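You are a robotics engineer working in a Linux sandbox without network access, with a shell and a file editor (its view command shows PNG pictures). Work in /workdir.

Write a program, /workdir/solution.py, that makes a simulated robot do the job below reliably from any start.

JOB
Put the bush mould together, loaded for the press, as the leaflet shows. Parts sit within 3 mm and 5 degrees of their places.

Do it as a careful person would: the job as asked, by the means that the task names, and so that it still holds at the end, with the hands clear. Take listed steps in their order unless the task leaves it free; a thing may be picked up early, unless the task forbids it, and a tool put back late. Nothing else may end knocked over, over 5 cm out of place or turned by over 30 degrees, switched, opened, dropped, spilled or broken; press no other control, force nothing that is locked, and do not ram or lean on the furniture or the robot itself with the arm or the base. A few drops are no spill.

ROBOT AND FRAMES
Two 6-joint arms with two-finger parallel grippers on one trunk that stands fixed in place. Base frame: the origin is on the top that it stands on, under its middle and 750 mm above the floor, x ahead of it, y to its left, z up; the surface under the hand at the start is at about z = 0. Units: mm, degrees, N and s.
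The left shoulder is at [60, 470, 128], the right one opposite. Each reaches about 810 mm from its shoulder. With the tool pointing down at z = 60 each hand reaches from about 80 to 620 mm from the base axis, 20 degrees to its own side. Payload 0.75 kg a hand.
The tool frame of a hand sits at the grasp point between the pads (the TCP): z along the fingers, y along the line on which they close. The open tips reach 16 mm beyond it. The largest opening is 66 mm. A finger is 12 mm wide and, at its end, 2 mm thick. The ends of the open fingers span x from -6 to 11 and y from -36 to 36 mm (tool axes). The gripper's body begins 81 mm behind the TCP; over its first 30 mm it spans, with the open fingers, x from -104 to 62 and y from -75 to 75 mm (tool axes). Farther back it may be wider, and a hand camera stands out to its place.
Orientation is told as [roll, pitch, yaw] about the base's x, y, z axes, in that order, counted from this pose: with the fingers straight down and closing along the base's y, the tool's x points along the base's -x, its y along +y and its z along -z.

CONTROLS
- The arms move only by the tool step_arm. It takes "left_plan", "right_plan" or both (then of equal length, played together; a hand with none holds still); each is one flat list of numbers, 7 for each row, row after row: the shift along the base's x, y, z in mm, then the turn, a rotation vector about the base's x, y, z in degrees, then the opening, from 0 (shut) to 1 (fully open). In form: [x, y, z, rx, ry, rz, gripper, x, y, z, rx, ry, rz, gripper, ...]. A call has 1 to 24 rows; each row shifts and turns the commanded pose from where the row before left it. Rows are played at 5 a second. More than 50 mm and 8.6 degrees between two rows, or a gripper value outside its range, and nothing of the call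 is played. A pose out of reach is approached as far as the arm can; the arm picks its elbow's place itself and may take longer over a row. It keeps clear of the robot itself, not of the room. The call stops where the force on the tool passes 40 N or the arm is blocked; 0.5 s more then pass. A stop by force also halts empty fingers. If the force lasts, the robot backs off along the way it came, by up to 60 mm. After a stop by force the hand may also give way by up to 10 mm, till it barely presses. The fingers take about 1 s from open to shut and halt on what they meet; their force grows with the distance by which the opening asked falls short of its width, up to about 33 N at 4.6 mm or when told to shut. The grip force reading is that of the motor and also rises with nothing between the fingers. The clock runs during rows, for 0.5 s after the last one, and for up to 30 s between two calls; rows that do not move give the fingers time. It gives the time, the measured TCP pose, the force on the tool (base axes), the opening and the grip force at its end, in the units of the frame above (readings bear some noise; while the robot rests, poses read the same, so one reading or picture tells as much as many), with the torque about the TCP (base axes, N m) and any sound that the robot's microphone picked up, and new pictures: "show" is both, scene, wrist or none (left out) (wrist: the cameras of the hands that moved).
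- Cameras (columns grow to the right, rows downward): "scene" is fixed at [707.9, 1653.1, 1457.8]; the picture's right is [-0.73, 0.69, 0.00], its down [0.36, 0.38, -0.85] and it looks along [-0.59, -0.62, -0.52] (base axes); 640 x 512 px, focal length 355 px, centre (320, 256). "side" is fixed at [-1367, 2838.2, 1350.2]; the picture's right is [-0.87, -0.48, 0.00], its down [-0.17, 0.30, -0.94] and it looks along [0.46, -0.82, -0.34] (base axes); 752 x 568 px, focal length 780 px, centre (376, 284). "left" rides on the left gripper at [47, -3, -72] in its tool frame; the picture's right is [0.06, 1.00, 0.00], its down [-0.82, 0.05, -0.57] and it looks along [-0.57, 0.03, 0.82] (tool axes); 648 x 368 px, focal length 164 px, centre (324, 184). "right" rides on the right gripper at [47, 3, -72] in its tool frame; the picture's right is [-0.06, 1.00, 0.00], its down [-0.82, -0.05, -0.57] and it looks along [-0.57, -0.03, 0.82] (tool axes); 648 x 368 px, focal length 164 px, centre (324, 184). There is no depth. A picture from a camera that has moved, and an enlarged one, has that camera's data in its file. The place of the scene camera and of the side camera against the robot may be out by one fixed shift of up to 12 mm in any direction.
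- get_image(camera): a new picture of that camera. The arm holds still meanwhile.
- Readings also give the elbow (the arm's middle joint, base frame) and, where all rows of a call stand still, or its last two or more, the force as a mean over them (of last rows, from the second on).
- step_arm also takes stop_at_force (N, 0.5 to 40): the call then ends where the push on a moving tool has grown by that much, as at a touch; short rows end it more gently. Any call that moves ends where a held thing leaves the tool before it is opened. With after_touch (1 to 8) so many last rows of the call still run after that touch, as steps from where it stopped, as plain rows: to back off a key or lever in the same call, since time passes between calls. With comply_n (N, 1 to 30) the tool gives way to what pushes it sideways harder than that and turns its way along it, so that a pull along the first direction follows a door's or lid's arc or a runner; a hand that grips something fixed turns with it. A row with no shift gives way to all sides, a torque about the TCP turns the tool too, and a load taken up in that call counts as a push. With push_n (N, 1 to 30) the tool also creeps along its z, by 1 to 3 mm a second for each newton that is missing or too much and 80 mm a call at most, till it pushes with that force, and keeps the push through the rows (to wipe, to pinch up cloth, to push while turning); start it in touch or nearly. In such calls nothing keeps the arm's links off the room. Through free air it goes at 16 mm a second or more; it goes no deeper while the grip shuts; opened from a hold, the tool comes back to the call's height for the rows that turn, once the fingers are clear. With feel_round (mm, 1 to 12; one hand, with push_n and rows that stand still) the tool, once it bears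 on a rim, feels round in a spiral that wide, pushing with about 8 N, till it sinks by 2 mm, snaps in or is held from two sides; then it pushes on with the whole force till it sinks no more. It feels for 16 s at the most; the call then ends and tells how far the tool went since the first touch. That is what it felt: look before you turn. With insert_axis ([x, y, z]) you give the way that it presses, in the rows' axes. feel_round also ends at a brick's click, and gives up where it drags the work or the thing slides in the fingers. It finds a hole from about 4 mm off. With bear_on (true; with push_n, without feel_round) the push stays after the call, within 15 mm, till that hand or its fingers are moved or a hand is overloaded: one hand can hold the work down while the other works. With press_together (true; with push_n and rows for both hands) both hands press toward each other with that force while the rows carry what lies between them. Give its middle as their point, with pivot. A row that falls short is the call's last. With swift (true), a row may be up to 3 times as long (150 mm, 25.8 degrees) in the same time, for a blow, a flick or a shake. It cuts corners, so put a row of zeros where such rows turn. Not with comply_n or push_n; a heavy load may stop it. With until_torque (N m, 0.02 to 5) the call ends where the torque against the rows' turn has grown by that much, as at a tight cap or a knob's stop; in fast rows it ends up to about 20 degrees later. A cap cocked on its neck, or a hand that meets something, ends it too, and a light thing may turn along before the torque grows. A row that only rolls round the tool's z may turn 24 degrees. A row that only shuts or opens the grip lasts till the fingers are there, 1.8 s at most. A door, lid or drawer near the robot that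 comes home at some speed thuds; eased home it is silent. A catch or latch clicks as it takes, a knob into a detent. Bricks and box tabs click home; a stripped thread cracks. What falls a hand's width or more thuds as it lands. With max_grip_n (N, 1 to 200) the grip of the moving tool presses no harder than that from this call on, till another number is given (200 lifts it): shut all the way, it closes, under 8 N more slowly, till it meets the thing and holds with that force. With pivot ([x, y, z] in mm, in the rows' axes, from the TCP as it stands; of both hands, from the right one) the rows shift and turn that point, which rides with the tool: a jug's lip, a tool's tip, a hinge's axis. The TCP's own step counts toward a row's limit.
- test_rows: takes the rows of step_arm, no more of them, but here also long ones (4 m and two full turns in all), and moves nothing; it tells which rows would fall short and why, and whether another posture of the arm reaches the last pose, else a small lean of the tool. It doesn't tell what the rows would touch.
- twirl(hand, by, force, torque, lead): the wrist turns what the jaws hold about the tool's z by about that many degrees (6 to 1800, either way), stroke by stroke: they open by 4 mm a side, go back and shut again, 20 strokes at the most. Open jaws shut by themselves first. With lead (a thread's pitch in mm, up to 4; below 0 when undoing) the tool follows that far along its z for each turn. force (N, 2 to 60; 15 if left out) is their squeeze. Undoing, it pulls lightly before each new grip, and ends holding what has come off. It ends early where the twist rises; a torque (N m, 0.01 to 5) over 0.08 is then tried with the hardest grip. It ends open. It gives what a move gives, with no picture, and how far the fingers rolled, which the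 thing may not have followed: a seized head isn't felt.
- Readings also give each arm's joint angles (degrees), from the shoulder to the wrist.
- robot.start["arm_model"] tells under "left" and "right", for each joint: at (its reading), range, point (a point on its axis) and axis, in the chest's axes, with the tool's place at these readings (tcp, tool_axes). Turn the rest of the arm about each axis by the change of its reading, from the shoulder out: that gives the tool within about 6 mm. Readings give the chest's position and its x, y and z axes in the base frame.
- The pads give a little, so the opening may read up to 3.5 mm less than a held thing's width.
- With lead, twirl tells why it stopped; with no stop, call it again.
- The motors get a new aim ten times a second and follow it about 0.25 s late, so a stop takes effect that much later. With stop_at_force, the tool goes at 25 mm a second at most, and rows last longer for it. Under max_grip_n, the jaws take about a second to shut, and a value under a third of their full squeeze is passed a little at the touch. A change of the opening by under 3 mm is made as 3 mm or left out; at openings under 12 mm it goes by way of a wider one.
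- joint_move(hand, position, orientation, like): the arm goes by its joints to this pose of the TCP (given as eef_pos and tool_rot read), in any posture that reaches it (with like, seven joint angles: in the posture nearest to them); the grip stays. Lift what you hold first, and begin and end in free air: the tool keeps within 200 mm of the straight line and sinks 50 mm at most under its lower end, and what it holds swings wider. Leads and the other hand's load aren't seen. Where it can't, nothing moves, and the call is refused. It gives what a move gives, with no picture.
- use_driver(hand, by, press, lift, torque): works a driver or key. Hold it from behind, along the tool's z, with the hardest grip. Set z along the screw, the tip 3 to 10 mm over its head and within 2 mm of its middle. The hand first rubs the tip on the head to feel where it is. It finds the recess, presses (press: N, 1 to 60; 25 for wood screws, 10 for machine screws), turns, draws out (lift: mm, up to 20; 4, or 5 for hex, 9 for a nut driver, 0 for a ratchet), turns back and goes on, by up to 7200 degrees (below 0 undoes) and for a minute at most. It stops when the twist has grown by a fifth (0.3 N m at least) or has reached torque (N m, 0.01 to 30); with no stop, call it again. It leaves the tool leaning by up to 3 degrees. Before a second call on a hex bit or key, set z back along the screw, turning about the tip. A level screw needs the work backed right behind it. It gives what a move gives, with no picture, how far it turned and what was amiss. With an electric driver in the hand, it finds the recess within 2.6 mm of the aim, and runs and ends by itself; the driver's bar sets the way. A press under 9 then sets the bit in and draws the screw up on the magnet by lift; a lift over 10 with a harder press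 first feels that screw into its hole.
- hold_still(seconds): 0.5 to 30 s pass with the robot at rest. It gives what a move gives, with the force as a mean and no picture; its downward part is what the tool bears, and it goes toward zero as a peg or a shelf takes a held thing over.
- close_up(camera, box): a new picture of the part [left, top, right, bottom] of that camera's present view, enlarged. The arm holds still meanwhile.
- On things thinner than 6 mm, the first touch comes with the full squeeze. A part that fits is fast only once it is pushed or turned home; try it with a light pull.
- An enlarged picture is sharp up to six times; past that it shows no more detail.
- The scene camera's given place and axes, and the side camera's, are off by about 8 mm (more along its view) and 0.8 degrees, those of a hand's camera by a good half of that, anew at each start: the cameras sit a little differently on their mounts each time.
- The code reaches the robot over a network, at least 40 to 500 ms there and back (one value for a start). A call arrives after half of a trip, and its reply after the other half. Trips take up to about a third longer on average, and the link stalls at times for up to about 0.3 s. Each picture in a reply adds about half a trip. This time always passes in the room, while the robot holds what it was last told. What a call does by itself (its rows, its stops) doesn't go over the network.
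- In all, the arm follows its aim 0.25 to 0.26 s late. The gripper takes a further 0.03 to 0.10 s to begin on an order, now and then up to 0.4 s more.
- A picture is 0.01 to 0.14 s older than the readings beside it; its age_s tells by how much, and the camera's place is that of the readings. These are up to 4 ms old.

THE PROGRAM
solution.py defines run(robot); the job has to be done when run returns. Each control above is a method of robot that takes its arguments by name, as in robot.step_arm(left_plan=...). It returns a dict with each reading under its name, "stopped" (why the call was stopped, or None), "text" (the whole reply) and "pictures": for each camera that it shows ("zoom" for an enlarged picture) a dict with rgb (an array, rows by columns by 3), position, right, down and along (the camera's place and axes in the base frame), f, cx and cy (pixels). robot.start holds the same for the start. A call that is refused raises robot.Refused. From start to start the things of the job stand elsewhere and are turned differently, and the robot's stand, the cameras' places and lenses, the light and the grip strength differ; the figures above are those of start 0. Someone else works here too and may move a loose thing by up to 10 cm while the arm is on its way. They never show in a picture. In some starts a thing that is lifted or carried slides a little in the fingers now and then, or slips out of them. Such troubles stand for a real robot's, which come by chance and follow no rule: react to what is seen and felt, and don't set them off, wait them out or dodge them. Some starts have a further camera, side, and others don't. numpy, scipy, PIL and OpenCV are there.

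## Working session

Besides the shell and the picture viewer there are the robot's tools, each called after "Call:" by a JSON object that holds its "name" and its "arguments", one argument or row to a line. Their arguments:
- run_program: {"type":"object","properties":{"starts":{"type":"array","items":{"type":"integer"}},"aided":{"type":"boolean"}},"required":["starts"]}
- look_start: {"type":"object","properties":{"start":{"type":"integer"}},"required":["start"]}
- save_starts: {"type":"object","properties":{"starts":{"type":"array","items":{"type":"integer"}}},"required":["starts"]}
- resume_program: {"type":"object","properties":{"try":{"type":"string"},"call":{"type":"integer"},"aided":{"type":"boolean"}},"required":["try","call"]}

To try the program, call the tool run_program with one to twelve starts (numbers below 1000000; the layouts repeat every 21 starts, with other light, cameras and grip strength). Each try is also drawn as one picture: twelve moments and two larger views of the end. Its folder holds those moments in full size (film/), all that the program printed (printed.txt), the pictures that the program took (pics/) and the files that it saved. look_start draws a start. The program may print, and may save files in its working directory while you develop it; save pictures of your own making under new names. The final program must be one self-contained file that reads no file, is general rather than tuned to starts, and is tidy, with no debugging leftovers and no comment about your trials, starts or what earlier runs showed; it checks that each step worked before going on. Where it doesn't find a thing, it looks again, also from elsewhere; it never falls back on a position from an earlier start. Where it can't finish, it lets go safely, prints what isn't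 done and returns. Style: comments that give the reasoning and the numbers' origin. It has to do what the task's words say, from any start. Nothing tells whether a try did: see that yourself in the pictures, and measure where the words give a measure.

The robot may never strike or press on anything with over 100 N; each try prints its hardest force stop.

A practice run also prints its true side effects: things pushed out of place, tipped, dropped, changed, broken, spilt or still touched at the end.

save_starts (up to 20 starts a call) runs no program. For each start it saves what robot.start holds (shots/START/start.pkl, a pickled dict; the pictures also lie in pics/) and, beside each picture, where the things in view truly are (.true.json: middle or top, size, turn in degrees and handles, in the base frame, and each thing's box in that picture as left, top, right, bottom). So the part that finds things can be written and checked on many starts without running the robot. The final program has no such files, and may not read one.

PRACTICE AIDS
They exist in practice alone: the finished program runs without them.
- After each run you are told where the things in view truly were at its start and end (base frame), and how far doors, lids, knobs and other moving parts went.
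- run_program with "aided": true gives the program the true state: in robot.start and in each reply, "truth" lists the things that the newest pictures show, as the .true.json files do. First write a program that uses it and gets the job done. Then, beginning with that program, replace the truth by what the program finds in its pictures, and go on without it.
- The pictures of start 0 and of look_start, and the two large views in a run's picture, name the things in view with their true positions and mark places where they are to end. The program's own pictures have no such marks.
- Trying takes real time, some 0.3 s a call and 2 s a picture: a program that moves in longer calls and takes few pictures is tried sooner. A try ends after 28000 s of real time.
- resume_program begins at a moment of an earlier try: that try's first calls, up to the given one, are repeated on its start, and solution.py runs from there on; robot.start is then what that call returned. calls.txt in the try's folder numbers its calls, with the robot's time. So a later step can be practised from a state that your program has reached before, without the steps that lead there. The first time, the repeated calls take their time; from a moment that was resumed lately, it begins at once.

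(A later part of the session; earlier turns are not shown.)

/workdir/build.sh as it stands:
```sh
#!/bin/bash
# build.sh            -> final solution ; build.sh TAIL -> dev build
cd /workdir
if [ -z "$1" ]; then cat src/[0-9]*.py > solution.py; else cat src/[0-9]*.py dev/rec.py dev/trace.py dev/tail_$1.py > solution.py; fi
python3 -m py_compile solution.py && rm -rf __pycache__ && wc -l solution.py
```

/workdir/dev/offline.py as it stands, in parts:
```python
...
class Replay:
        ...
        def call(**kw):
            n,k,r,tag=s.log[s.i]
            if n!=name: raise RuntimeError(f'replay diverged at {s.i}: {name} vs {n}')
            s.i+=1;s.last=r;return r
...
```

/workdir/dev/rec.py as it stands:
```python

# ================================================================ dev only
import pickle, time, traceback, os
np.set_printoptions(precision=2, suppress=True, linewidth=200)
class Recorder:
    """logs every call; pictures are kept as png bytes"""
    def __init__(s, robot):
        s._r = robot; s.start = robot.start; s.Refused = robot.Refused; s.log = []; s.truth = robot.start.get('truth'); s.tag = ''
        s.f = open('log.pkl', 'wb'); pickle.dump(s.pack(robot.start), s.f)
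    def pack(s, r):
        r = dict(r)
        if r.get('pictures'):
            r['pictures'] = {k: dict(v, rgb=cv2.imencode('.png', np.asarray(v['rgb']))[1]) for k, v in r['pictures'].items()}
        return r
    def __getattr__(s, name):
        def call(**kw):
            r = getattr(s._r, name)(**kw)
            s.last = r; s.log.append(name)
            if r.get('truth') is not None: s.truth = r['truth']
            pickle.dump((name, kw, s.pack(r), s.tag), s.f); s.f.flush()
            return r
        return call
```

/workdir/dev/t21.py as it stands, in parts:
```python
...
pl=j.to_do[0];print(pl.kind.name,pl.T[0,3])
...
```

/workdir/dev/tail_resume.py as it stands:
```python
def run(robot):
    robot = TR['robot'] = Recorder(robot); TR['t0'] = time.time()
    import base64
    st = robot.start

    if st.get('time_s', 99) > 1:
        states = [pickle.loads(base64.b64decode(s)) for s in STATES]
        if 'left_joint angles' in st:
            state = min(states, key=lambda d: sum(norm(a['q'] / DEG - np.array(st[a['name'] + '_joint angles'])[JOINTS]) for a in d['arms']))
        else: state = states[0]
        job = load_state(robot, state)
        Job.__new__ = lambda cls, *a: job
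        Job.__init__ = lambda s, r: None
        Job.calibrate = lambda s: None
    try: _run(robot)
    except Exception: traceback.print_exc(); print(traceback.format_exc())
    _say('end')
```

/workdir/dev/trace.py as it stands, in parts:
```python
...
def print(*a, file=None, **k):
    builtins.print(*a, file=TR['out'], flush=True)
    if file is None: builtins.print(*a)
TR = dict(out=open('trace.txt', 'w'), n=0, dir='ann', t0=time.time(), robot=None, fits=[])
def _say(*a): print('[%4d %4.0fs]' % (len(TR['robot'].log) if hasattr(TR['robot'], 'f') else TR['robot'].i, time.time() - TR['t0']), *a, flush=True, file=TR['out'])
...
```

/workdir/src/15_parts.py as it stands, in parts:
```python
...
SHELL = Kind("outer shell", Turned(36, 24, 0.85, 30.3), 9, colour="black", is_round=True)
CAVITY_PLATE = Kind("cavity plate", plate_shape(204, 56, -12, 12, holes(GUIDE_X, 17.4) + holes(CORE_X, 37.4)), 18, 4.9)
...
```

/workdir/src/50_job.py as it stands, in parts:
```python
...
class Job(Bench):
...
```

View /workdir/runs/036_start116/film.png

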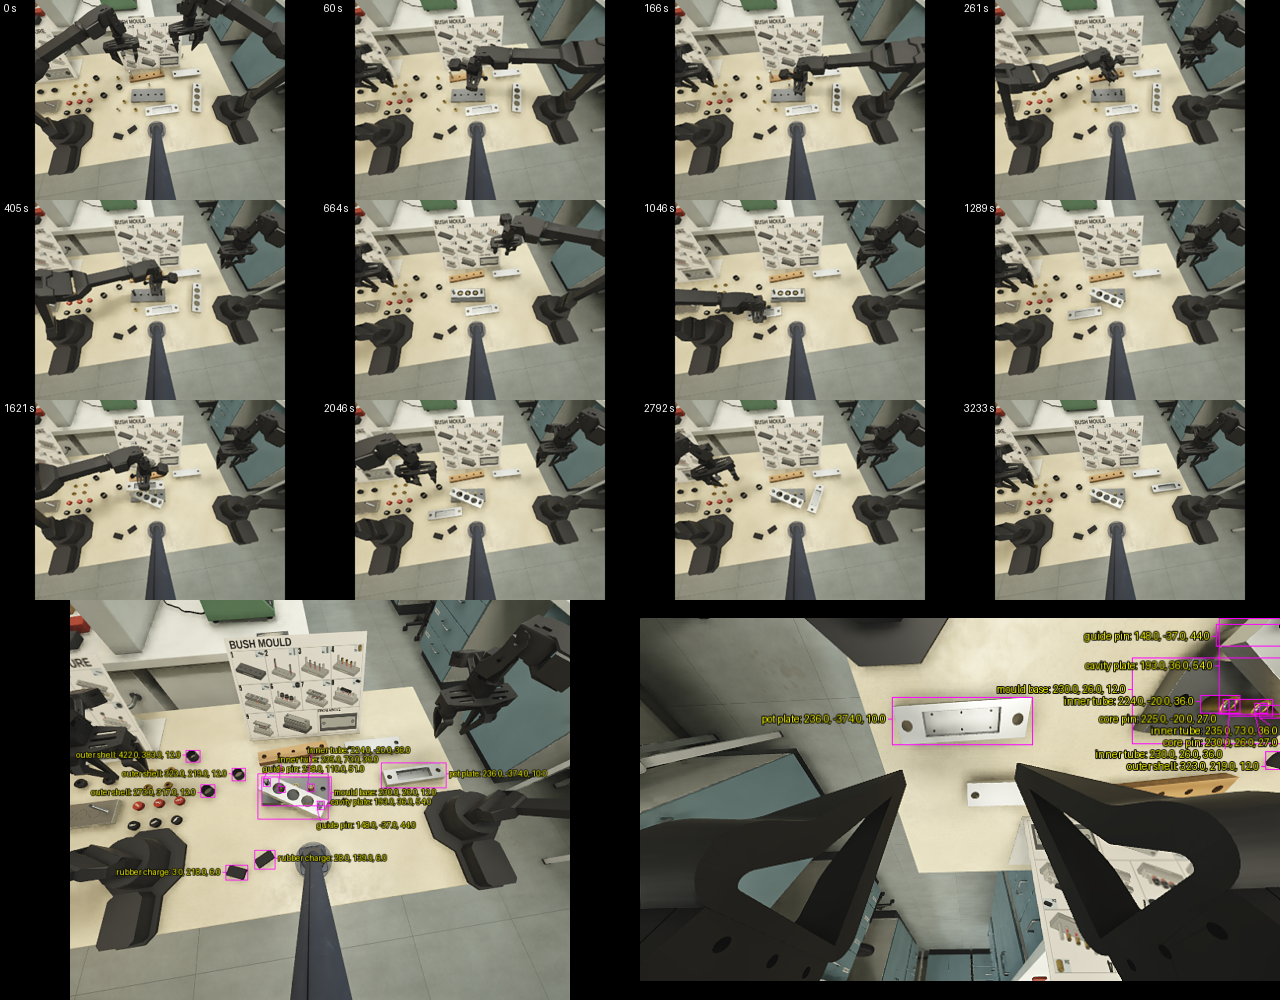

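```bash
cd /workdir; cp solution.py dev/final_036.py; rm -rf dev/src_036; cp -r src dev/src_036; awk '$2>530 && $2<1300' runs/036_start116/calls.txt | awk '{printf "%s:%s:%s ", $1,int($2),substr($4,1,5)} END{print ""}'; ls runs/036_start116/pics | sed -n '1,12p'; cat resume.sh; cat dev/trace.py | head -80
```

```text
314:531:step_ 315:532:step_ 316:533:step_ 317:534:step_ 318:535:step_ 319:536:step_ 320:538:step_ 321:539:step_ 322:540:step_ 323:541:step_ 324:542:step_ 325:545:step_ 326:547:step_ 327:548:joint 328:551:step_ 329:551:close 330:552:close 331:554:step_ 332:554:close 333:554:close 334:557:step_ 335:557:close 336:557:close 337:559:step_ 338:559:close 339:560:close 340:562:step_ 341:562:close 342:562:close 343:565:step_ 344:569:step_ 345:569:close 346:569:close 347:571:step_ 348:571:close 349:572:close 350:574:step_ 351:574:close 352:574:close 353:576:step_ 354:577:close 355:577:close 356:579:step_ 357:579:close 358:579:close 359:606:step_ 360:606:close 361:606:close 362:608:step_ 363:608:close 364:608:close 365:611:step_ 366:611:close 367:611:close 368:613:step_ 369:613:close 370:613:close 371:615:step_ 372:615:close 373:616:close 374:618:step_ 375:621:step_ 376:621:close 377:621:close 378:623:step_ 379:623:close 380:623:close 381:626:step_ 382:626:close 383:626:close 384:628:step_ 385:628:close 386:629:close 387:631:step_ 388:631:close 389:631:close 390:664:step_ 391:664:close 392:664:close 393:666:step_ 394:667:close 395:667:close 396:669:step_ 397:669:close 398:669:close 399:672:step_ 400:672:close 401:672:close 402:674:step_ 403:674:close 404:674:close 405:677:step_ 406:680:step_ 407:680:close 408:680:close 409:682:step_ 410:682:close 411:683:close 412:685:step_ 413:685:close 414:685:close 415:687:step_ 416:688:close 417:688:close 418:690:step_ 419:690:close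 420:690:close 421:725:step_ 422:726:step_ 423:726:close 424:728:step_ 425:729:step_ 426:731:step_ 427:732:step_ 428:733:step_ 429:734:step_ 430:738:step_ 431:738:get_i 432:742:step_ 433:743:step_ 434:745:step_ 435:746:step_ 436:747:step_ 437:748:step_ 438:749:step_ 439:751:step_ 440:752:step_ 441:753:step_ 442:754:step_ 443:755:step_ 444:757:step_ 445:758:step_ 446:759:step_ 447:760:step_ 448:763:step_ 449:766:step_ 450:766:get_i 451:769:step_ 452:771:step_ 453:772:step_ 454:773:step_ 455:774:step_ 456:776:step_ 457:777:step_ 458:778:step_ 459:779:step_ 460:780:step_ 461:782:step_ 462:783:step_ 463:784:step_ 464:785:step_ 465:786:step_ 466:788:step_ 467:789:step_ 468:790:step_ 469:793:step_ 470:796:step_ 471:796:get_i 472:799:step_ 473:801:step_ 474:802:step_ 475:803:step_ 476:804:step_ 477:806:step_ 478:807:step_ 479:808:step_ 480:809:step_ 481:810:step_ 482:812:step_ 483:813:step_ 484:814:step_ 485:815:step_ 486:816:step_ 487:819:step_ 488:822:step_ 489:822:get_i 490:825:step_ 491:827:step_ 492:828:step_ 493:830:step_ 494:831:step_ 495:832:step_ 496:833:step_ 497:834:step_ 498:835:step_ 499:837:step_ 500:838:step_ 501:839:step_ 502:840:step_ 503:841:step_ 504:843:step_ 505:844:step_ 506:847:step_ 507:849:step_ 508:849:get_i 509:853:step_ 510:855:step_ 511:856:step_ 512:857:step_ 513:858:step_ 514:859:step_ 515:861:step_ 516:862:step_ 517:863:step_ 518:864:step_ 519:865:step_ 520:866:step_ 521:868:step_ 522:869:step_ 523:870:step_ 524:871:step_ 525:872:step_ 526:874:step_ 527:875:step_ 528:876:step_ 529:877:step_ 530:878:step_ 531:879:step_ 532:883:step_ 533:888:step_ 534:888:close 535:890:step_ 536:892:step_ 537:893:step_ 538:894:step_ 539:895:step_ 540:896:step_ 541:898:step_ 542:901:step_ 543:901:close 544:903:step_ 545:904:step_ 546:905:step_ 547:907:step_ 548:908:step_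 549:909:step_ 550:914:step_ 551:914:get_i 552:917:step_ 553:919:step_ 554:920:step_ 555:921:step_ 556:922:step_ 557:924:step_ 558:925:step_ 559:926:step_ 560:927:step_ 561:928:step_ 562:930:step_ 563:933:step_ 564:933:get_i 565:936:step_ 566:938:step_ 567:939:step_ 568:940:step_ 569:941:step_ 570:943:step_ 571:944:step_ 572:945:step_ 573:946:step_ 574:947:step_ 575:950:step_ 576:950:get_i 577:954:step_ 578:955:step_ 579:957:step_ 580:958:step_ 581:959:step_ 582:960:step_ 583:961:step_ 584:962:step_ 585:964:step_ 586:965:step_ 587:966:step_ 588:969:step_ 589:969:get_i 590:972:step_ 591:974:step_ 592:975:step_ 593:976:step_ 594:978:step_ 595:979:step_ 596:980:step_ 597:981:step_ 598:982:step_ 599:984:step_ 600:985:step_ 601:986:step_ 602:987:step_ 603:988:step_ 604:989:step_ 605:993:step_ 606:995:step_ 607:995:get_i 608:999:step_ 609:1000:step_ 610:1002:step_ 611:1003:step_ 612:1004:step_ 613:1005:step_ 614:1006:step_ 615:1008:step_ 616:1009:step_ 617:1010:step_ 618:1011:step_ 619:1013:step_ 620:1018:step_ 621:1018:close 622:1020:step_ 623:1021:step_ 624:1023:step_ 625:1024:step_ 626:1025:step_ 627:1026:step_ 628:1028:step_ 629:1033:step_ 630:1037:step_ 631:1037:close 632:1039:step_ 633:1040:step_ 634:1042:step_ 635:1043:step_ 636:1044:step_ 637:1046:step_ 638:1052:step_ 639:1056:step_ 640:1056:get_i 641:1059:step_ 642:1061:step_ 643:1062:step_ 644:1063:step_ 645:1065:step_ 646:1066:step_ 647:1067:step_ 648:1068:step_ 649:1069:step_ 650:1071:step_ 651:1072:step_ 652:1073:step_ 653:1075:step_ 654:1077:step_ 655:1079:step_ 656:1079:joint 657:1083:step_ 658:1083:close 659:1086:step_ 660:1087:step_ 661:1088:step_ 662:1089:step_ 663:1090:step_ 664:1092:step_ 665:1094:step_ 666:1097:step_ 667:1097:close 668:1099:step_ 669:1100:step_ 670:1101:step_ 671:1102:step_ 672:1104:step_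 673:1105:step_ 674:1109:step_ 675:1109:get_i 676:1113:step_ 677:1115:step_ 678:1116:step_ 679:1117:step_ 680:1118:step_ 681:1120:step_ 682:1121:step_ 683:1122:step_ 684:1123:step_ 685:1124:step_ 686:1125:step_ 687:1127:step_ 688:1128:step_ 689:1130:step_ 690:1132:step_ 691:1133:get_i 692:1139:step_ 693:1140:step_ 694:1140:close 695:1143:step_ 696:1144:step_ 697:1145:step_ 698:1146:step_ 699:1147:step_ 700:1149:step_ 701:1151:step_ 702:1156:step_ 703:1157:step_ 704:1157:close 705:1157:close 706:1160:step_ 707:1160:close 708:1160:close 709:1162:step_ 710:1162:close 711:1162:close 712:1165:step_ 713:1165:close 714:1165:close 715:1167:step_ 716:1167:close 717:1167:close 718:1171:step_ 719:1174:step_ 720:1174:close 721:1174:close 722:1177:step_ 723:1177:close 724:1177:close 725:1179:step_ 726:1179:close 727:1179:close 728:1182:step_ 729:1182:close 730:1182:close 731:1184:step_ 732:1184:close 733:1184:close 734:1218:step_ 735:1218:close 736:1218:close 737:1220:step_ 738:1220:close 739:1221:close 740:1223:step_ 741:1223:close 742:1223:close 743:1225:step_ 744:1225:close 745:1226:close 746:1228:step_ 747:1228:close 748:1228:close 749:1230:step_ 750:1233:step_ 751:1233:close 752:1233:close 753:1236:step_ 754:1236:close 755:1236:close 756:1238:step_ 757:1238:close 758:1238:close 759:1241:step_ 760:1241:close 761:1241:close 762:1243:step_ 763:1243:close 764:1243:close 765:1276:step_ 766:1276:close 767:1276:close 768:1279:step_ 769:1279:close 770:1279:close 771:1281:step_ 772:1281:close 773:1281:close 774:1284:step_ 775:1284:close 776:1284:close 777:1286:step_ 778:1286:close 779:1286:close 780:1289:step_ 781:1292:step_ 782:1292:close 783:1292:close 784:1294:step_ 785:1294:close 786:1295:close 787:1297:step_ 788:1297:close 789:1297:close 
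000_left.json
000_left.png
000_right.json
000_right.png
000_scene.json
000_scene.png
000_side.json
000_side.png
007_left.json
007_left.png
008_zoom.json
008_zoom.png
#!/bin/bash
# resume.sh RUN:CALL ... : dev build that goes on from whichever saved state fits robot.start (else runs from the start)
cd /workdir
(cat src/[0-9]*.py dev/rec.py dev/trace.py; echo "_run = run"; echo "STATES = ["
for x in "$@"; do echo "'$(base64 -w0 runs/${x%%:*}/states/$(printf %04d ${x##*:}).pkl)',"; done; echo "]"; cat dev/tail_resume.py) > solution.py
python3 -m py_compile solution.py && rm -rf __pycache__ && wc -l solution.py
# tracing: wraps Job methods, prints what they measured, saves annotated pictures
import builtins, sys
def print(*a, file=None, **k):
    builtins.print(*a, file=TR['out'], flush=True)
    if file is None: builtins.print(*a)
TR = dict(out=open('trace.txt', 'w'), n=0, dir='ann', t0=time.time(), robot=None, fits=[])
def _say(*a): print('[%4d %4.0fs]' % (len(TR['robot'].log) if hasattr(TR['robot'], 'f') else TR['robot'].i, time.time() - TR['t0']), *a, flush=True, file=TR['out'])
def _fmt(g): return '%s deg %s mm' % ((g[:3] / DEG).round(1), g[3:].round(1))
_fit = fit
def fit(shape, T, views, spread, reach=2.0, slop=0.25, others=(), prior=None):
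    m = _fit(shape, T, views, spread, reach, slop, others, prior)
    if len(views) == 1: TR['fits'].append((shape, m, views[0], others, reach))
    return m
def _flush(name):
    fits, TR['fits'] = TR['fits'], []
    views = list(dict.fromkeys(f[2] for f in fits)); out = []
    for v in views:
        im = v.rgb.copy()
        for shape in dict.fromkeys(f[0] for f in fits if f[2] is v):
            _, m, _, others, _ = max((f for f in fits if f[0] is shape and f[2] is v), key=lambda f: f[1].merit())
            out.append('%.2f/%d' % (m.merit(), m.count))
            P, uv, n = v.samples(shape, m.T, others)
            if len(P):
                off, st = v.edge_peaks(uv, n, 4); w = (st * np.exp(-.5 * (off / max(1, .25 * v.scale(m.T[:3, 3]))) ** 2)).max(1)
                for p, k in zip(uv, w): cv2.circle(im, (int(round(p[0])), int(round(p[1]))), 1, (0, 255, 0) if k > .4 else (255, 0, 0), -1)
        im = im[::-1, ::-1].copy(); cv2.putText(im, '%03d %s' % (TR['n'], name), (4, 16), 0, .5, (255, 0, 255), 1, cv2.LINE_AA)
        os.makedirs(TR['dir'], exist_ok=True); cv2.imwrite('%s/%03d_%s.jpg' % (TR['dir'], TR['n'], name.replace(' ', '_')), im[..., ::-1], [1, 92]); TR['n'] += 1
    return '#%d merits %s' % (TR['n'] - 1, ' '.join(out))
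def _wrap(cls, name, after=None, before=None):
    f = getattr(cls, name)
    def g(self, *a, **k):
        ctx = before(self, *a) if before else None
        try: r = f(self, *a, **k)
        except Trouble as e:
            _say('  !', name, e, _flush(name + ' FAIL') if TR['fits'] else ''); raise
        if after: after(self, r, ctx, *a)
        return r
    setattr(cls, name, g)
def _cal(s, r, c): TR['fits'] = []; _say('calibrated', s.base[:2, 3].round(1), round(yaw_of(s.base) / DEG, 1), [(a.errors / np.r_[[DEG]*9, 1, 1, 1, [DEG]*3, 1, 1, 1]).round(1).tolist() for a in s.arms])
_wrap(Bench, 'calibrate', _cal)
def _id(s, r, c, *a): TR['fits'] = []; _say('stock: missing', [k.name for k in r], s.base[:2, 3].round(1), [(b.kind.name, b.T[:3, 3].round().astype(int).tolist()) + (('lying',) if tilt_of(b.T) > .5 else ()) for b in s.scenery + s.loose])
_wrap(Bench, 'identify', _id)
_wrap(Job, 'plan', lambda s, p, c, pl: _say('PLAN', pl.kind.name, pl.T[0, 3], p.arm.name, 'from', p.body.T[:2, 3].round(), 'ease %.1f/%.1f lean %d' % (p.ease, p.then.ease, round(p.lean / DEG)), '' if hasattr(p.then, 'seat') else 'RELAY'))
_wrap(Job, 'look_at', lambda s, r, c, arm, b: _say('  look', _fmt(gap(b.T, c)), _flush('look ' + b.kind.name)), lambda s, arm, b: b.T)
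_wrap(Job, 'pick', lambda s, r, c, p: _say('  picked: opening %.1f' % p.arm.opening, 'off', _fmt(gap(p.arm.held.T, grasp(p.body, p.yaw, p.lean)[1].T))))
_wrap(Job, 'look_in_hand', lambda s, r, c, arm, *a: _say('  in hand', _fmt(gap(arm.held.T, c))), lambda s, arm, *a: arm.held.T)
_wrap(Job, 'aim', lambda s, r, c, arm, pl: _say('  aim: base', _fmt(gap(r[1], s.base)), _flush('aim ' + pl.kind.name), (arm.q / DEG).round()))
_wrap(Arm, 'approach', lambda s, r, c, T, *a: None)
_wrap(Arm, 'step', lambda s, r, c, T, P, *a: _say('    step off %.2f z %.1f' % (s.off_line(T, P), s.tool()[2, 3]), _fmt(gap(s.tool(), T)), 'F', s.force, a[1:] or ''))
_wrap(Arm, 'slide', lambda s, r, c, T, *a: _say('    slide z %.1f' % s.tool()[2, 3], _fmt(gap(s.tool(), T)), 'F', s.force, a[2:]) if len(a) > 2 else None)
_wrap(Job, 'lower', lambda s, r, c, arm, T: _say('  lower:', r, _fmt(gap(arm.tool(), T)), 'F', arm.force))
def _meas(s, m, c, arm, pl):
    ms = [f[1] for f in TR['fits'] if f[0] is pl.kind.shape]
    _say('  SITS', pl.kind.name, _fmt(gap(m.T, pl.body.T)), 'home %.2f raised %.2f' % (ms[0].merit(), best(ms[1:]).merit()))
    TR['fits'] = [f for f in TR['fits'] if f[0] is not pl.kind.shape] + [(pl.kind.shape, Match(TR['base'] @ m.T, m.score, m.count)) + f[2:] for f in TR['fits'] if f[1] is m]
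    _say('      ', _flush('verify ' + pl.kind.name))
_wrap(Job, 'measure', _meas)
_wrap(Job, 'verify')
_wrap(Job, 'look_at_mould', lambda s, r, *a: TR.update(base=r))
_wrap(Job, 'enter', lambda s, r, c, arm, T, *a: _say('  enter:', r))
_wrap(Job, 'stand', lambda s, r, c, *a: _say('  stood', _flush('stand')))
_wrap(Bench, 'travel', lambda s, r, c, arm, T: _say('    travel off', _fmt(gap(arm.tool(), T))) if norm(gap(arm.tool(), T)[3:]) > 6 else None)

KINDS = {k.name: k for k in list(globals().values()) if isinstance(k, Kind)}
def _pack(b): return None if b is None else (b.kind.name, b.T)
def _unpack(b): return None if b is None else Body(KINDS[b[0]], b[1])
def dump_state(s):
    arms = [{k: _pack(v) if k == 'held' else v for k, v in a.__dict__.items() if k != 'robot'} for a in s.arms]
    return dict(arms=arms, base=s.base, floor=s.floor, surveys=s.surveys, stock_known=s.stock_known, left=len(s.to_do), placed=s.to_do[0].body is not None,
                active=s.active and s.active.name, **{k: [_pack(b) for b in getattr(s, k)] for k in ('own', 'mould', 'scenery', 'loose')})
def load_state(robot, d):
    s = Job.__new__(Job); s.robot = robot; s.arms = []; s.tried = []; s.misses = []; s.enough = FOUND
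    for a in d['arms']:
        arm = Arm.__new__(Arm); arm.__dict__.update(a, robot=robot, held=_unpack(a['held'])); s.arms.append(arm)
    for k in ('base', 'floor', 'surveys', 'stock_known'): setattr(s, k, d[k])
    for k in ('own', 'mould', 'scenery', 'loose'): setattr(s, k, [_unpack(b) for b in d[k]])
    s.to_do = leaflet_places()[-d['left']:]; s.active = next((a for a in s.arms if a.name == d['active']), None)
    if d['placed']: s.to_do[0].body = s.mould[-1]
    return s
def _save(s, pl):
```

```bash
cd /workdir; awk '$1>285 && $1<330' runs/036_start116/calls.txt | awk '{printf "%s:%s:%s ", $1,int($2),$4} END{print ""}'; ls runs/036_start116/pics | grep png | awk -F_ '$1>280 && $1<330 || $1>420 && $1<560' | tr '\n' ' '; sed -n 80,200p dev/trace.py; cat dev/rec.py; cat dev/tail_resume.py; cat dev/tail_job.py; cat tools/mont.py
```

```text
286:489:step_arm 287:489:close_up 288:492:step_arm 289:495:step_arm 290:495:close_up 291:497:step_arm 292:499:step_arm 293:500:step_arm 294:501:step_arm 295:502:step_arm 296:504:step_arm 297:509:step_arm 298:510:step_arm 299:510:get_image 300:513:step_arm 301:515:step_arm 302:516:step_arm 303:518:step_arm 304:519:step_arm 305:520:step_arm 306:521:step_arm 307:522:step_arm 308:523:step_arm 309:525:step_arm 310:526:step_arm 311:527:step_arm 312:528:step_arm 313:529:step_arm 314:531:step_arm 315:532:step_arm 316:533:step_arm 317:534:step_arm 318:535:step_arm 319:536:step_arm 320:538:step_arm 321:539:step_arm 322:540:step_arm 323:541:step_arm 324:542:step_arm 325:545:step_arm 326:547:step_arm 327:548:joint_move 328:551:step_arm 329:551:close_up 
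285_zoom.png 298_zoom.png 301_zoom.png 309_zoom.png 326_zoom.png 329_zoom.png 422_zoom.png 423_zoom.png 425_zoom.png 426_zoom.png 428_zoom.png 429_zoom.png 431_zoom.png 432_zoom.png 435_zoom.png 436_zoom.png 438_zoom.png 439_zoom.png 441_zoom.png 442_zoom.png 444_zoom.png 445_zoom.png 447_zoom.png 448_zoom.png 451_zoom.png 452_zoom.png 454_zoom.png 455_zoom.png 457_zoom.png 458_zoom.png 460_zoom.png 461_zoom.png 463_zoom.png 464_zoom.png 468_zoom.png 476_left.png 496_left.png 517_left.png 536_left.png 556_left.png def _save(s, pl):
    if hasattr(TR['robot'], 'f'):
        os.makedirs('states', exist_ok=True); pickle.dump(dump_state(s), open('states/%04d.pkl' % len(TR['robot'].log), 'wb'))
_wrap(Job, 'fill', None, _save)
def _ch(s, r, c):
    t = TR['robot'].truth if hasattr(TR['robot'], 'f') else None; t = (t['things'] if isinstance(t, dict) else t) or []
    pot = [x for x in t if x['name'] == 'pot plate']
    true = [(apply(inverse(flat(*pot[0]['centre'][:2], 0, yaw_of(s.base))), x['centre'])[:2].round(1).tolist(), float(np.round(wrap(x['yaw'] - yaw_of(s.base) / DEG, 180), 1))) for x in t if x['name'] == 'rubber charge' and x['centre'][2] > 50] if pot else ''
    TR['fits'] = []
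    _say('  CHARGES', [((-s.base[:3, :3].T @ d)[:2].round(1).tolist(), float(np.round(wrap(yaw_of(T) - yaw_of(s.base), np.pi) / DEG, 1))) for T, d in r], 'true', true)
_wrap(Job, 'measure_charges', _ch)
_wrap(Job, 'drag', lambda s, r, c, T, d: _say('  dragged', (s.base[:3, :3].T @ d).round(1)))

# ================================================================ dev only
import pickle, time, traceback, os
np.set_printoptions(precision=2, suppress=True, linewidth=200)
class Recorder:
    """logs every call; pictures are kept as png bytes"""
    def __init__(s, robot):
        s._r = robot; s.start = robot.start; s.Refused = robot.Refused; s.log = []; s.truth = robot.start.get('truth'); s.tag = ''
        s.f = open('log.pkl', 'wb'); pickle.dump(s.pack(robot.start), s.f)
    def pack(s, r):
        r = dict(r)
        if r.get('pictures'):
            r['pictures'] = {k: dict(v, rgb=cv2.imencode('.png', np.asarray(v['rgb']))[1]) for k, v in r['pictures'].items()}
        return r
    def __getattr__(s, name):
        def call(**kw):
            r = getattr(s._r, name)(**kw)
            s.last = r; s.log.append(name)
            if r.get('truth') is not None: s.truth = r['truth']
            pickle.dump((name, kw, s.pack(r), s.tag), s.f); s.f.flush()
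            return r
        return call
def run(robot):
    robot = TR['robot'] = Recorder(robot); TR['t0'] = time.time()
    import base64
    st = robot.start

    if st.get('time_s', 99) > 1:
        states = [pickle.loads(base64.b64decode(s)) for s in STATES]
        if 'left_joint angles' in st:
            state = min(states, key=lambda d: sum(norm(a['q'] / DEG - np.array(st[a['name'] + '_joint angles'])[JOINTS]) for a in d['arms']))
        else: state = states[0]
        job = load_state(robot, state)
        Job.__new__ = lambda cls, *a: job
        Job.__init__ = lambda s, r: None
        Job.calibrate = lambda s: None
    try: _run(robot)
    except Exception: traceback.print_exc(); print(traceback.format_exc())
    _say('end')
_run = run
def run(robot):
    robot = TR['robot'] = Recorder(robot); TR['t0'] = time.time()
    try: _run(robot)
    except Exception: traceback.print_exc(); print(traceback.format_exc())
    _say('end')
import sys
from PIL import Image, ImageDraw
# usage: mont.py out cols [rot] files...
out=sys.argv[1]; cols=int(sys.argv[2]); fs=sys.argv[3:]
rot=False; sc=1.0
while fs[0].startswith('-'):
    if fs[0]=='-r': rot=True
    elif fs[0].startswith('-s'): sc=float(fs[0][2:])
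    fs=fs[1:]
ims=[Image.open(f).convert('RGB') for f in fs]
if rot: ims=[i.rotate(180) for i in ims]
if sc!=1: ims=[i.resize((int(i.width*sc),int(i.height*sc)),Image.LANCZOS) for i in ims]
w=max(i.width for i in ims);h=max(i.height for i in ims)
rows=(len(ims)+cols-1)//cols
W=Image.new('RGB',(w*cols,h*rows))
for k,(i,f) in enumerate(zip(ims,fs)):
    W.paste(i,((k%cols)*w,(k//cols)*h))
    ImageDraw.Draw(W).text(((k%cols)*w+3,(k//cols)*h+3),'/'.join(f.split('/')[-3:]),fill=(255,0,255))
W.save(out)
```

```bash
cd /workdir; cat > tools/pic.py <<'E'
import sys,os
# pic.py RUN call... -> picture files for those calls (final builds keep no log)
run=sys.argv[1]
calls=[int(l.split()[0]) for l in open(run+'/calls.txt') if l.split()[-1] in('close_up','get_image')]
fs=sorted((f for f in os.listdir(run+'/pics') if f.endswith('png') and not f.startswith('000')),key=lambda f:int(f.split('_')[0]))
assert len(calls)==len(fs),(len(calls),len(fs))
m=dict(zip(calls,fs))
print(' '.join(run+'/pics/'+m[int(c)] for c in sys.argv[2:]))
E
python3 tools/mont.py /tmp/v.png 2 -r $(python3 tools/pic.py runs/036_start116 290 299 332 333 346 349 423 431)
```

```text
(no output)
```

View /tmp/v.png

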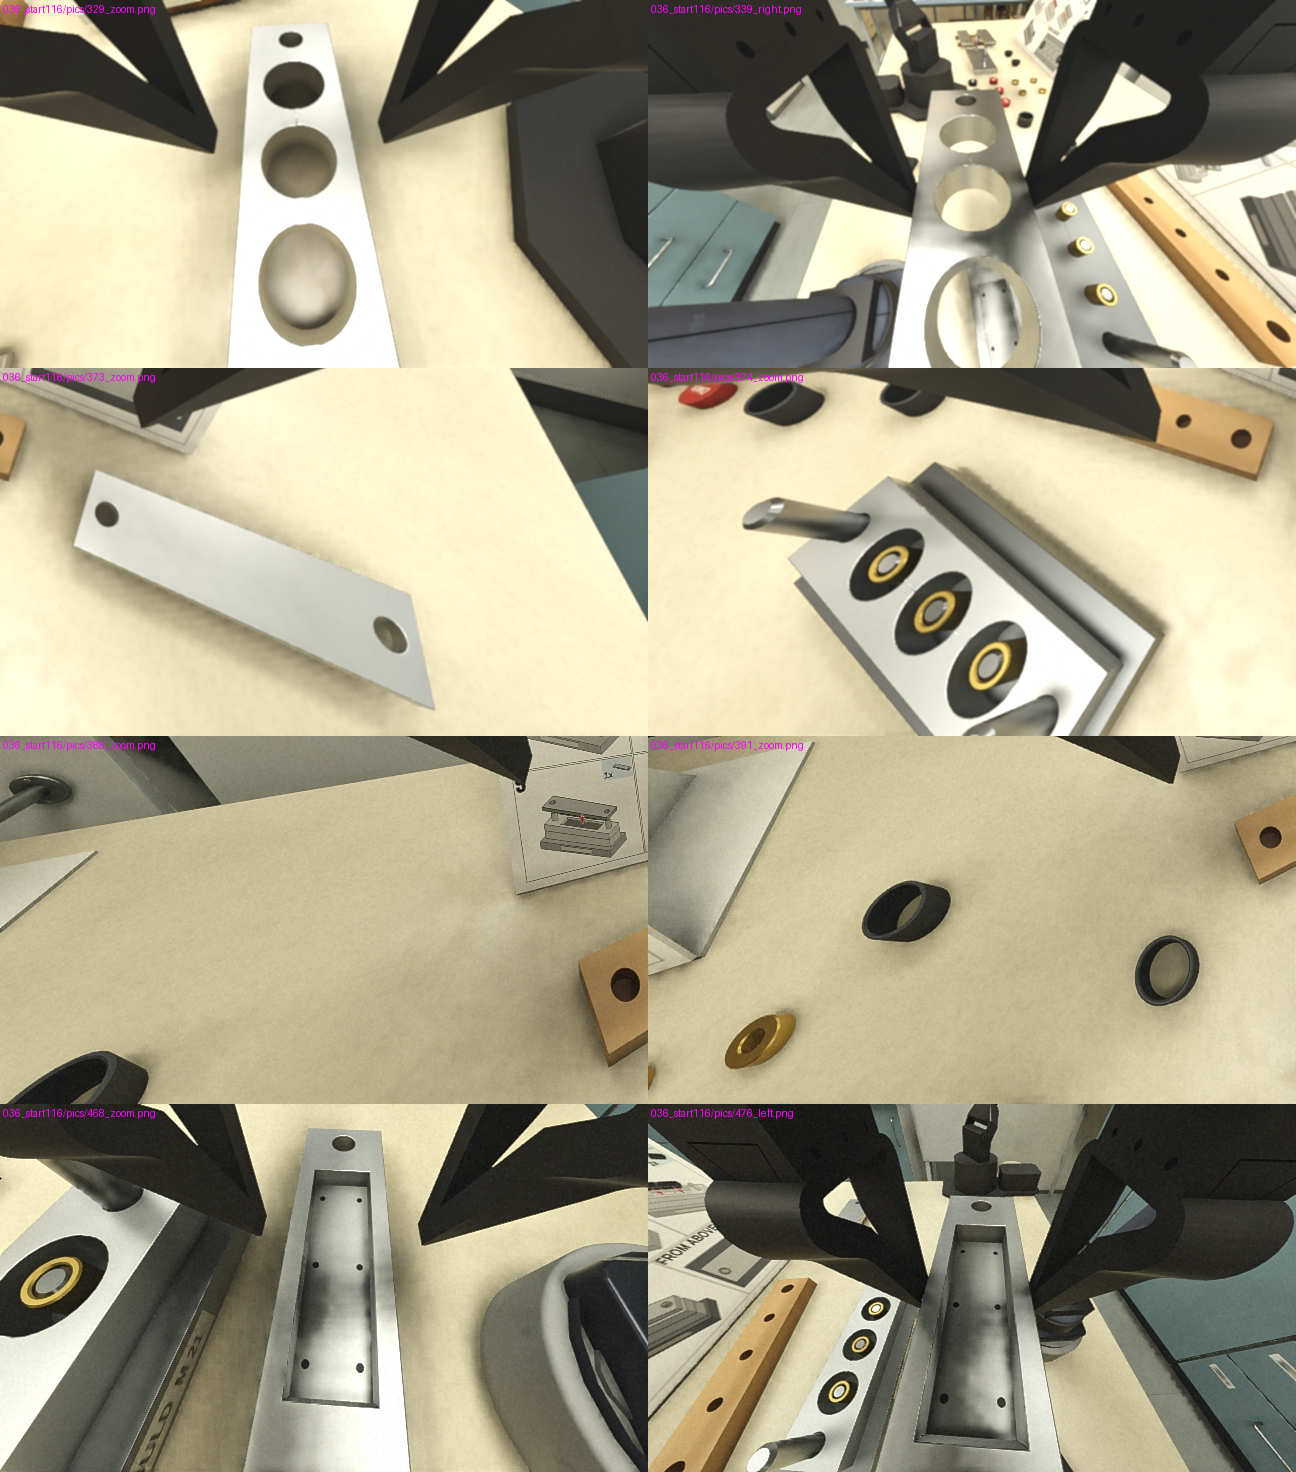

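```bash
cd /workdir; cat > dev/tail_stop.py <<'E'
_run = run
_fill2 = Job.fill
def _f(s, pl):
    if pl.kind is SHELL or (pl.kind is CAVITY_PLATE and not s.stock_known): raise KeyError('enough')
    return _fill2(s, pl)
Job.fill = _f
def run(robot):
    robot = TR['robot'] = Recorder(robot); TR['t0'] = time.time()
    try: _run(robot)
    except KeyError: pass
    except Exception: traceback.print_exc(); print(traceback.format_exc())
    _say('end')
E
./build.sh stop
```

```text
1983 solution.py
```

Call:
{"name": "run_program", "arguments": {
  "starts": [116],
  "aided": true
}}

```text
start 116: the program ran to its end; ended at 621 s after 358 calls; force stops 0; side effects: none; picture: runs/037_start116/film.png
truly, at the start (base frame, mm): mould base middle [230.0, 26.0, 12.0], turned -97.0 degrees; guide pin middle [379.0, 126.0, 50.0], turned -86.0 degrees; guide pin middle [395.0, -82.0, 50.0], turned -86.0 degrees; core pin middle [155.0, 216.0, 20.0], turned 63.0 degrees; inner tube middle [143.0, 113.0, 12.0], turned -164.0 degrees; outer shell middle [273.0, 317.0, 12.0], turned 161.0 degrees; core pin middle [311.0, 13.0, 20.0], turned 118.0 degrees; inner tube middle [207.0, 182.0, 12.0], turned 165.0 degrees; outer shell middle [422.0, 383.0, 12.0], turned 50.0 degrees; core pin middle [541.0, -277.0, 20.0], turned 75.0 degrees; inner tube middle [401.0, 229.0, 12.0], turned 86.0 degrees; outer shell middle [323.0, 219.0, 12.0], turned 54.0 degrees; cavity plate middle [172.0, -283.0, 12.0], turned 162.0 degrees; pot plate middle [119.0, -48.0, 10.0], turned -90.0 degrees; rubber charge middle [28.0, 139.0, 6.0], turned 118.0 degrees; rubber charge middle [3.0, 218.0, 6.0], turned -112.0 degrees
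truly, at the end (base frame, mm): mould base middle [230.0, 26.0, 12.0], turned -97.0 degrees; guide pin middle [239.0, 112.0, 51.0], turned -106.0 degrees; guide pin middle [220.0, -59.0, 51.0], turned -63.0 degrees; core pin middle [224.0, -21.0, 27.0], turned 42.0 degrees; inner tube middle [235.0, 73.0, 36.0], turned -169.0 degrees; outer shell middle [273.0, 317.0, 12.0], turned 161.0 degrees; core pin middle [230.0, 26.0, 27.0], turned 110.0 degrees; inner tube middle [225.0, -21.0, 36.0], turned 129.0 degrees; outer shell middle [422.0, 383.0, 12.0], turned 50.0 degrees; core pin middle [235.0, 73.0, 27.0], turned 7.0 degrees; inner tube middle [230.0, 26.0, 36.0], turned 41.0 degrees; outer shell middle [323.0, 219.0, 12.0], turned 54.0 degrees; cavity plate middle [229.0, 26.0, 36.0], turned -97.0 degrees; pot plate middle [119.0, -48.0, 10.0], turned -90.0 degrees; rubber charge middle [28.0, 139.0, 6.0], turned 118.0 degrees; rubber charge middle [3.0, 218.0, 6.0], turned -112.0 degrees
The core pin came to rest 7 mm above its place; aiming again.
```

```bash
cd /workdir; grep -n -A70 "PLAN cavity" runs/037_start116/trace.txt | cut -c1-190; ls runs/037_start116/states
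```

```text
200:[ 312  454s] PLAN cavity plate 0.0 right from [ 166. -286.] ease 20.7/20.5 lean 0 
201-[ 315  459s]   look [-0.2 -0.6  0.3] deg [1.  0.5 0.6] mm #25 merits 0.77/343
202-[ 317  461s]     step off 1.27 z 46.4 [-0.1 -0.1  0.1] deg [-0.6 -1.1 -1. ] mm F [ 0.4 -0.9  1.2] 
203-[ 318  462s]     step off 0.93 z 44.1 [-0.3 -0.1  0.1] deg [-0.8 -0.4 -0.3] mm F [-0.7 -0.2  2.7] 
204-[ 320  463s]     step off 2.69 z 22.5 [ 0.1 -0.  -0.1] deg [2.4 1.2 0.8] mm F [1.2 1.2 3.1] 
205-[ 321  464s]     step off 0.23 z 21.2 [ 0.   0.6 -0. ] deg [-0.  -0.2 -0.5] mm F [1.7 1.7 1.8] 
206-[ 322  465s]   picked: opening 55.8 off [-0.2 -0.9  0.1] deg [-0.6  0.  -0.6] mm
207-[ 325  472s]   in hand [-0.1 -0.1 -0.2] deg [ 0.1 -0.  -0.1] mm
208-[ 325  472s]   aim: base [ 0.1 -0.1  0.1] deg [ 0.  -0.7 -0.2] mm #26 merits 0.71/319 0.64/752 [86. 33. 53.  2. 93.  4.]
209-[ 328  479s]     step off 1.18 z 114.6 [-0.8 -0.5  0.1] deg [-0.6 -0.8 -5.4] mm F [ 1.8  5.1 -3.7] 
210-[ 329  480s]     step off 1.21 z 114.5 [-0.8 -0.4  0.1] deg [-0.6 -0.8 -2.5] mm F [-1.  -4.  -5.3] 
211-[ 330  482s]     step off 0.41 z 114.2 [-0.4 -0.6  0.1] deg [ 0.1  0.3 -2.8] mm F [ 0.7  3.4 -3.9] 
212-[ 331  484s]     step off 2.23 z 111.8 [ 0.  -0.4 -0.3] deg [-0.9  1.8  0.1] mm F [ 2.4  6.4 -4.3] (0,)
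213-[ 332  487s]     step off 1.95 z 109.4 [-0.1 -0.4 -0.2] deg [-1.   1.5  0.1] mm F [ 0.5  4.7 -3.6] (np.int64(0),)
214-[ 332  487s]   enter: True
215-[ 333  490s]     slide z 98.9 [ 0.4 -0.  -0.2] deg [-1.   1.  -0.5] mm F [ 0.8  1.4 -5.7] (0,)
216-[ 334  493s]     slide z 91.9 [ 0.6 -0.2 -0.2] deg [0.5 0.8 2.9] mm F [ 1.5  2.3 -3.6] (0,)
217-[ 335  496s]     slide z 86.4 [ 0.7 -0.2 -0.2] deg [0.5 0.6 4.5] mm F [ 0.8  3.1 -3.3] (0,)
218-[ 336  499s]     slide z 84.3 [ 0.9 -0.3 -0.2] deg [0.6 1.2 7.8] mm F [ 0.5  0.7 -1.9] (0,)
219-[ 337  502s]     slide z 82.4 [ 1.  -0.3 -0.2] deg [0.7 1.1 8.2] mm F [ 0.8 -0.4 -2.7] (0,)
220-[ 338  504s]     slide z 79.9 [ 1.  -0.3 -0.2] deg [0.8 1.1 7.5] mm F [ 0.5  0.3 -1.5] (0,)
221-[ 339  507s]     slide z 77.5 [ 1.  -0.3 -0.1] deg [0.6 0.9 7.6] mm F [ 0.9  0.3 -2.5] (0,)
222-[ 340  510s]     slide z 74.7 [ 0.9 -0.3 -0.1] deg [0.7 1.3 7.2] mm F [-0.7 -1.1 -1.7] (0,)
223-[ 341  513s]     slide z 72.4 [ 0.9 -0.3 -0.1] deg [0.7 1.  7.7] mm F [ 0.5 -1.1 -0.8] (0,)
224-[ 342  516s]     slide z 70.9 [ 0.9 -0.3 -0.1] deg [0.8 1.1 8.5] mm F [-0.3 -1.7 -1.7] (0,)
225-[ 343  519s]     slide z 69.3 [ 0.9 -0.3 -0.1] deg [0.8 1.  8.4] mm F [ 0.3 -0.3 -1.3] (0,)
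226-[ 344  522s]     slide z 67.4 [ 0.9 -0.3 -0.1] deg [0.6 1.1 8.1] mm F [-0.2 -1.1 -1.4] (0,)
227-[ 345  525s]     slide z 65.6 [ 0.9 -0.3 -0.1] deg [0.9 1.1 8.2] mm F [ 0.8 -0.2 -1.2] (0,)
228-[ 346  528s]     slide z 63.5 [ 0.9 -0.3 -0.1] deg [0.9 1.  7.9] mm F [ 0.3  0.3 -2.4] (0,)
229-[ 347  532s]     slide z 61.3 [ 0.9 -0.3 -0.1] deg [0.6 0.8 7.8] mm F [ 0.3  0.9 -2.2] (0,)
230-[ 348  535s]     slide z 58.8 [ 1.  -0.3 -0.1] deg [0.6 0.9 7.5] mm F [ 0.4 -0.4 -1.9] (0,)
231-[ 349  538s]     slide z 55.7 [ 0.7 -0.3 -0.2] deg [0.5 0.9 6.9] mm F [-0.4 -1.1 -1.6] (0,)
232-[ 350  541s]     slide z 52.6 [ 0.6 -0.3 -0.2] deg [0.7 0.9 6.9] mm F [ 0.  -1.1 -1.3] (0,)
233-[ 351  544s]     slide z 50.9 [ 0.7 -0.3 -0.2] deg [0.7 0.9 6.9] mm F [-0.4 -1.  -0.7] (0,)
234-[ 352  547s]     slide z 50.6 [ 0.6 -0.3 -0.2] deg [0.6 0.9 6.6] mm F [-0.5 -1.4 -2.5] (0,)
235-[ 353  550s]     slide z 44.9 [ 0.4  0.2 -0.2] deg [-0.1  0.3  0.9] mm F [ 1.1  0.7 -1.5] (4,)
236-[ 353  550s]   lower: True [ 0.4  0.2 -0.2] deg [-0.6  1.   0.9] mm F [ 1.1  0.7 -1.5]
237-[ 358  561s]   SITS cavity plate [-0.8 -0.  -0.2] deg [-0.1 -0.7 -0.4] mm home 0.64 raised 0.64
238-[ 358  561s]        #27 merits 0.66/878 0.64/414
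239-[ 358  561s] end
0041.pkl
0098.pkl
0133.pkl
0187.pkl
0212.pkl
0242.pkl
0267.pkl
0290.pkl
0312.pkl
```

```bash
cd /workdir; cat > solution.py <<'E'
import json
def run(robot):
    s = robot.start
    print({k: v for k, v in s.items() if k.startswith('right') or k in ('time_s', 'stopped')})
    r = robot.get_image(camera='right')
    t = r.get('truth'); t = t['things'] if isinstance(t, dict) else t
    for x in t:
        if x['name'] in ('cavity plate', 'guide pin', 'mould base'): print(x)
    robot.get_image(camera='left')
    robot.get_image(camera='scene')
E
```

```text
(no output)
```

Call:
{"name": "resume_program", "arguments": {
  "try": "036_start116",
  "call": 323,
  "aided": true
}}

```text
start 116: the program ran to its end; ended at 542 s after 3 calls; force stops 0; side effects: bm cavity is still touched; bm cavity does not stay where it was left; picture: runs/038_start116/film.png
truly, at the start (base frame, mm): mould base middle [230.0, 26.0, 12.0], turned -97.0 degrees; guide pin middle [379.0, 126.0, 50.0], turned -86.0 degrees; guide pin middle [395.0, -82.0, 50.0], turned -86.0 degrees; core pin middle [155.0, 216.0, 20.0], turned 63.0 degrees; inner tube middle [143.0, 113.0, 12.0], turned -164.0 degrees; outer shell middle [273.0, 317.0, 12.0], turned 161.0 degrees; core pin middle [311.0, 13.0, 20.0], turned 118.0 degrees; inner tube middle [207.0, 182.0, 12.0], turned 165.0 degrees; outer shell middle [422.0, 383.0, 12.0], turned 50.0 degrees; core pin middle [541.0, -277.0, 20.0], turned 75.0 degrees; inner tube middle [401.0, 229.0, 12.0], turned 86.0 degrees; outer shell middle [323.0, 219.0, 12.0], turned 54.0 degrees; cavity plate middle [172.0, -283.0, 12.0], turned 162.0 degrees; pot plate middle [119.0, -48.0, 10.0], turned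 -90.0 degrees; rubber charge middle [28.0, 139.0, 6.0], turned 118.0 degrees; rubber charge middle [3.0, 218.0, 6.0], turned -112.0 degrees
truly, at the end (base frame, mm): mould base middle [230.0, 26.0, 12.0], turned -97.0 degrees; guide pin middle [240.0, 110.0, 51.0], turned -107.0 degrees; guide pin middle [220.0, -61.0, 51.0], turned -63.0 degrees; core pin middle [224.0, -20.0, 27.0], turned 27.0 degrees; inner tube middle [235.0, 73.0, 36.0], turned -170.0 degrees; outer shell middle [273.0, 317.0, 12.0], turned 161.0 degrees; core pin middle [230.0, 26.0, 27.0], turned 110.0 degrees; inner tube middle [225.0, -21.0, 36.0], turned 128.0 degrees; outer shell middle [422.0, 383.0, 12.0], turned 50.0 degrees; core pin middle [235.0, 73.0, 27.0], turned -11.0 degrees; inner tube middle [229.0, 26.0, 36.0], turned 48.0 degrees; outer shell middle [323.0, 219.0, 12.0], turned 54.0 degrees; cavity plate middle [230.0, 23.0, 72.0], turned -97.0 degrees; pot plate middle [119.0, -48.0, 10.0], turned -90.0 degrees; rubber charge middle [28.0, 139.0, 6.0], turned 118.0 degrees; rubber charge middle [3.0, 218.0, 6.0], turned -112.0 degrees
{'stopped': None, 'time_s': 541.7, 'right_eef_pos': [223.0, 35.5, 83.1], 'right_tool_rot': [0.9, -2.6, 80.9], 'right_contact_force': [-2.0, -8.3, 14.5], 'right_mean force': [-2.46, -8.77, 15.8], 'right_wrist_torque': [-0.46, 0.32, 0.04], 'right_opening': 55.8, 'right_grasp_force': 27.3, 'right_joint angles': [71.7, 36.7, 0.0, 62.9, 1.3, 78.0, -9.6], 'right_elbow': [131.0, -254.2, 333.1], "right joints allow a turn about the tool's z of": [180.0, -160.0]}
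{'name': 'mould base', 'centre': [230.0, 26.0, 12.0], 'size': [220.0, 90.0, 24.0], 'yaw': -97.0, 'tilt': 0, 'foot_top_z': [0.0, 24.0]}
{'name': 'guide pin', 'centre': [240.0, 110.0, 51.0], 'size': [16.0, 16.0, 87.0], 'yaw': -107.0, 'tilt': 3, 'foot_top_z': [7.0, 95.0]}
{'name': 'guide pin', 'centre': [220.0, -61.0, 51.0], 'size': [16.0, 16.0, 87.0], 'yaw': -63.0, 'tilt': 3, 'foot_top_z': [7.0, 95.0]}
{'name': 'cavity plate', 'centre': [230.0, 23.0, 73.0], 'size': [204.0, 56.0, 24.0], 'yaw': -97.0, 'tilt': 6, 'foot_top_z': [51.0, 95.0]}
```

```bash
cd /workdir; ./build.sh; cmp solution.py dev/final_036.py && echo restored; ls runs/038_start116/pics; python3 tools/mont.py /tmp/v.png 2 $(ls runs/038_start116/pics/*.png | tail -3)
```

```text
1858 solution.py
restored
366_right.json
366_right.png
367_left.json
367_left.png
368_scene.json
368_scene.png
```

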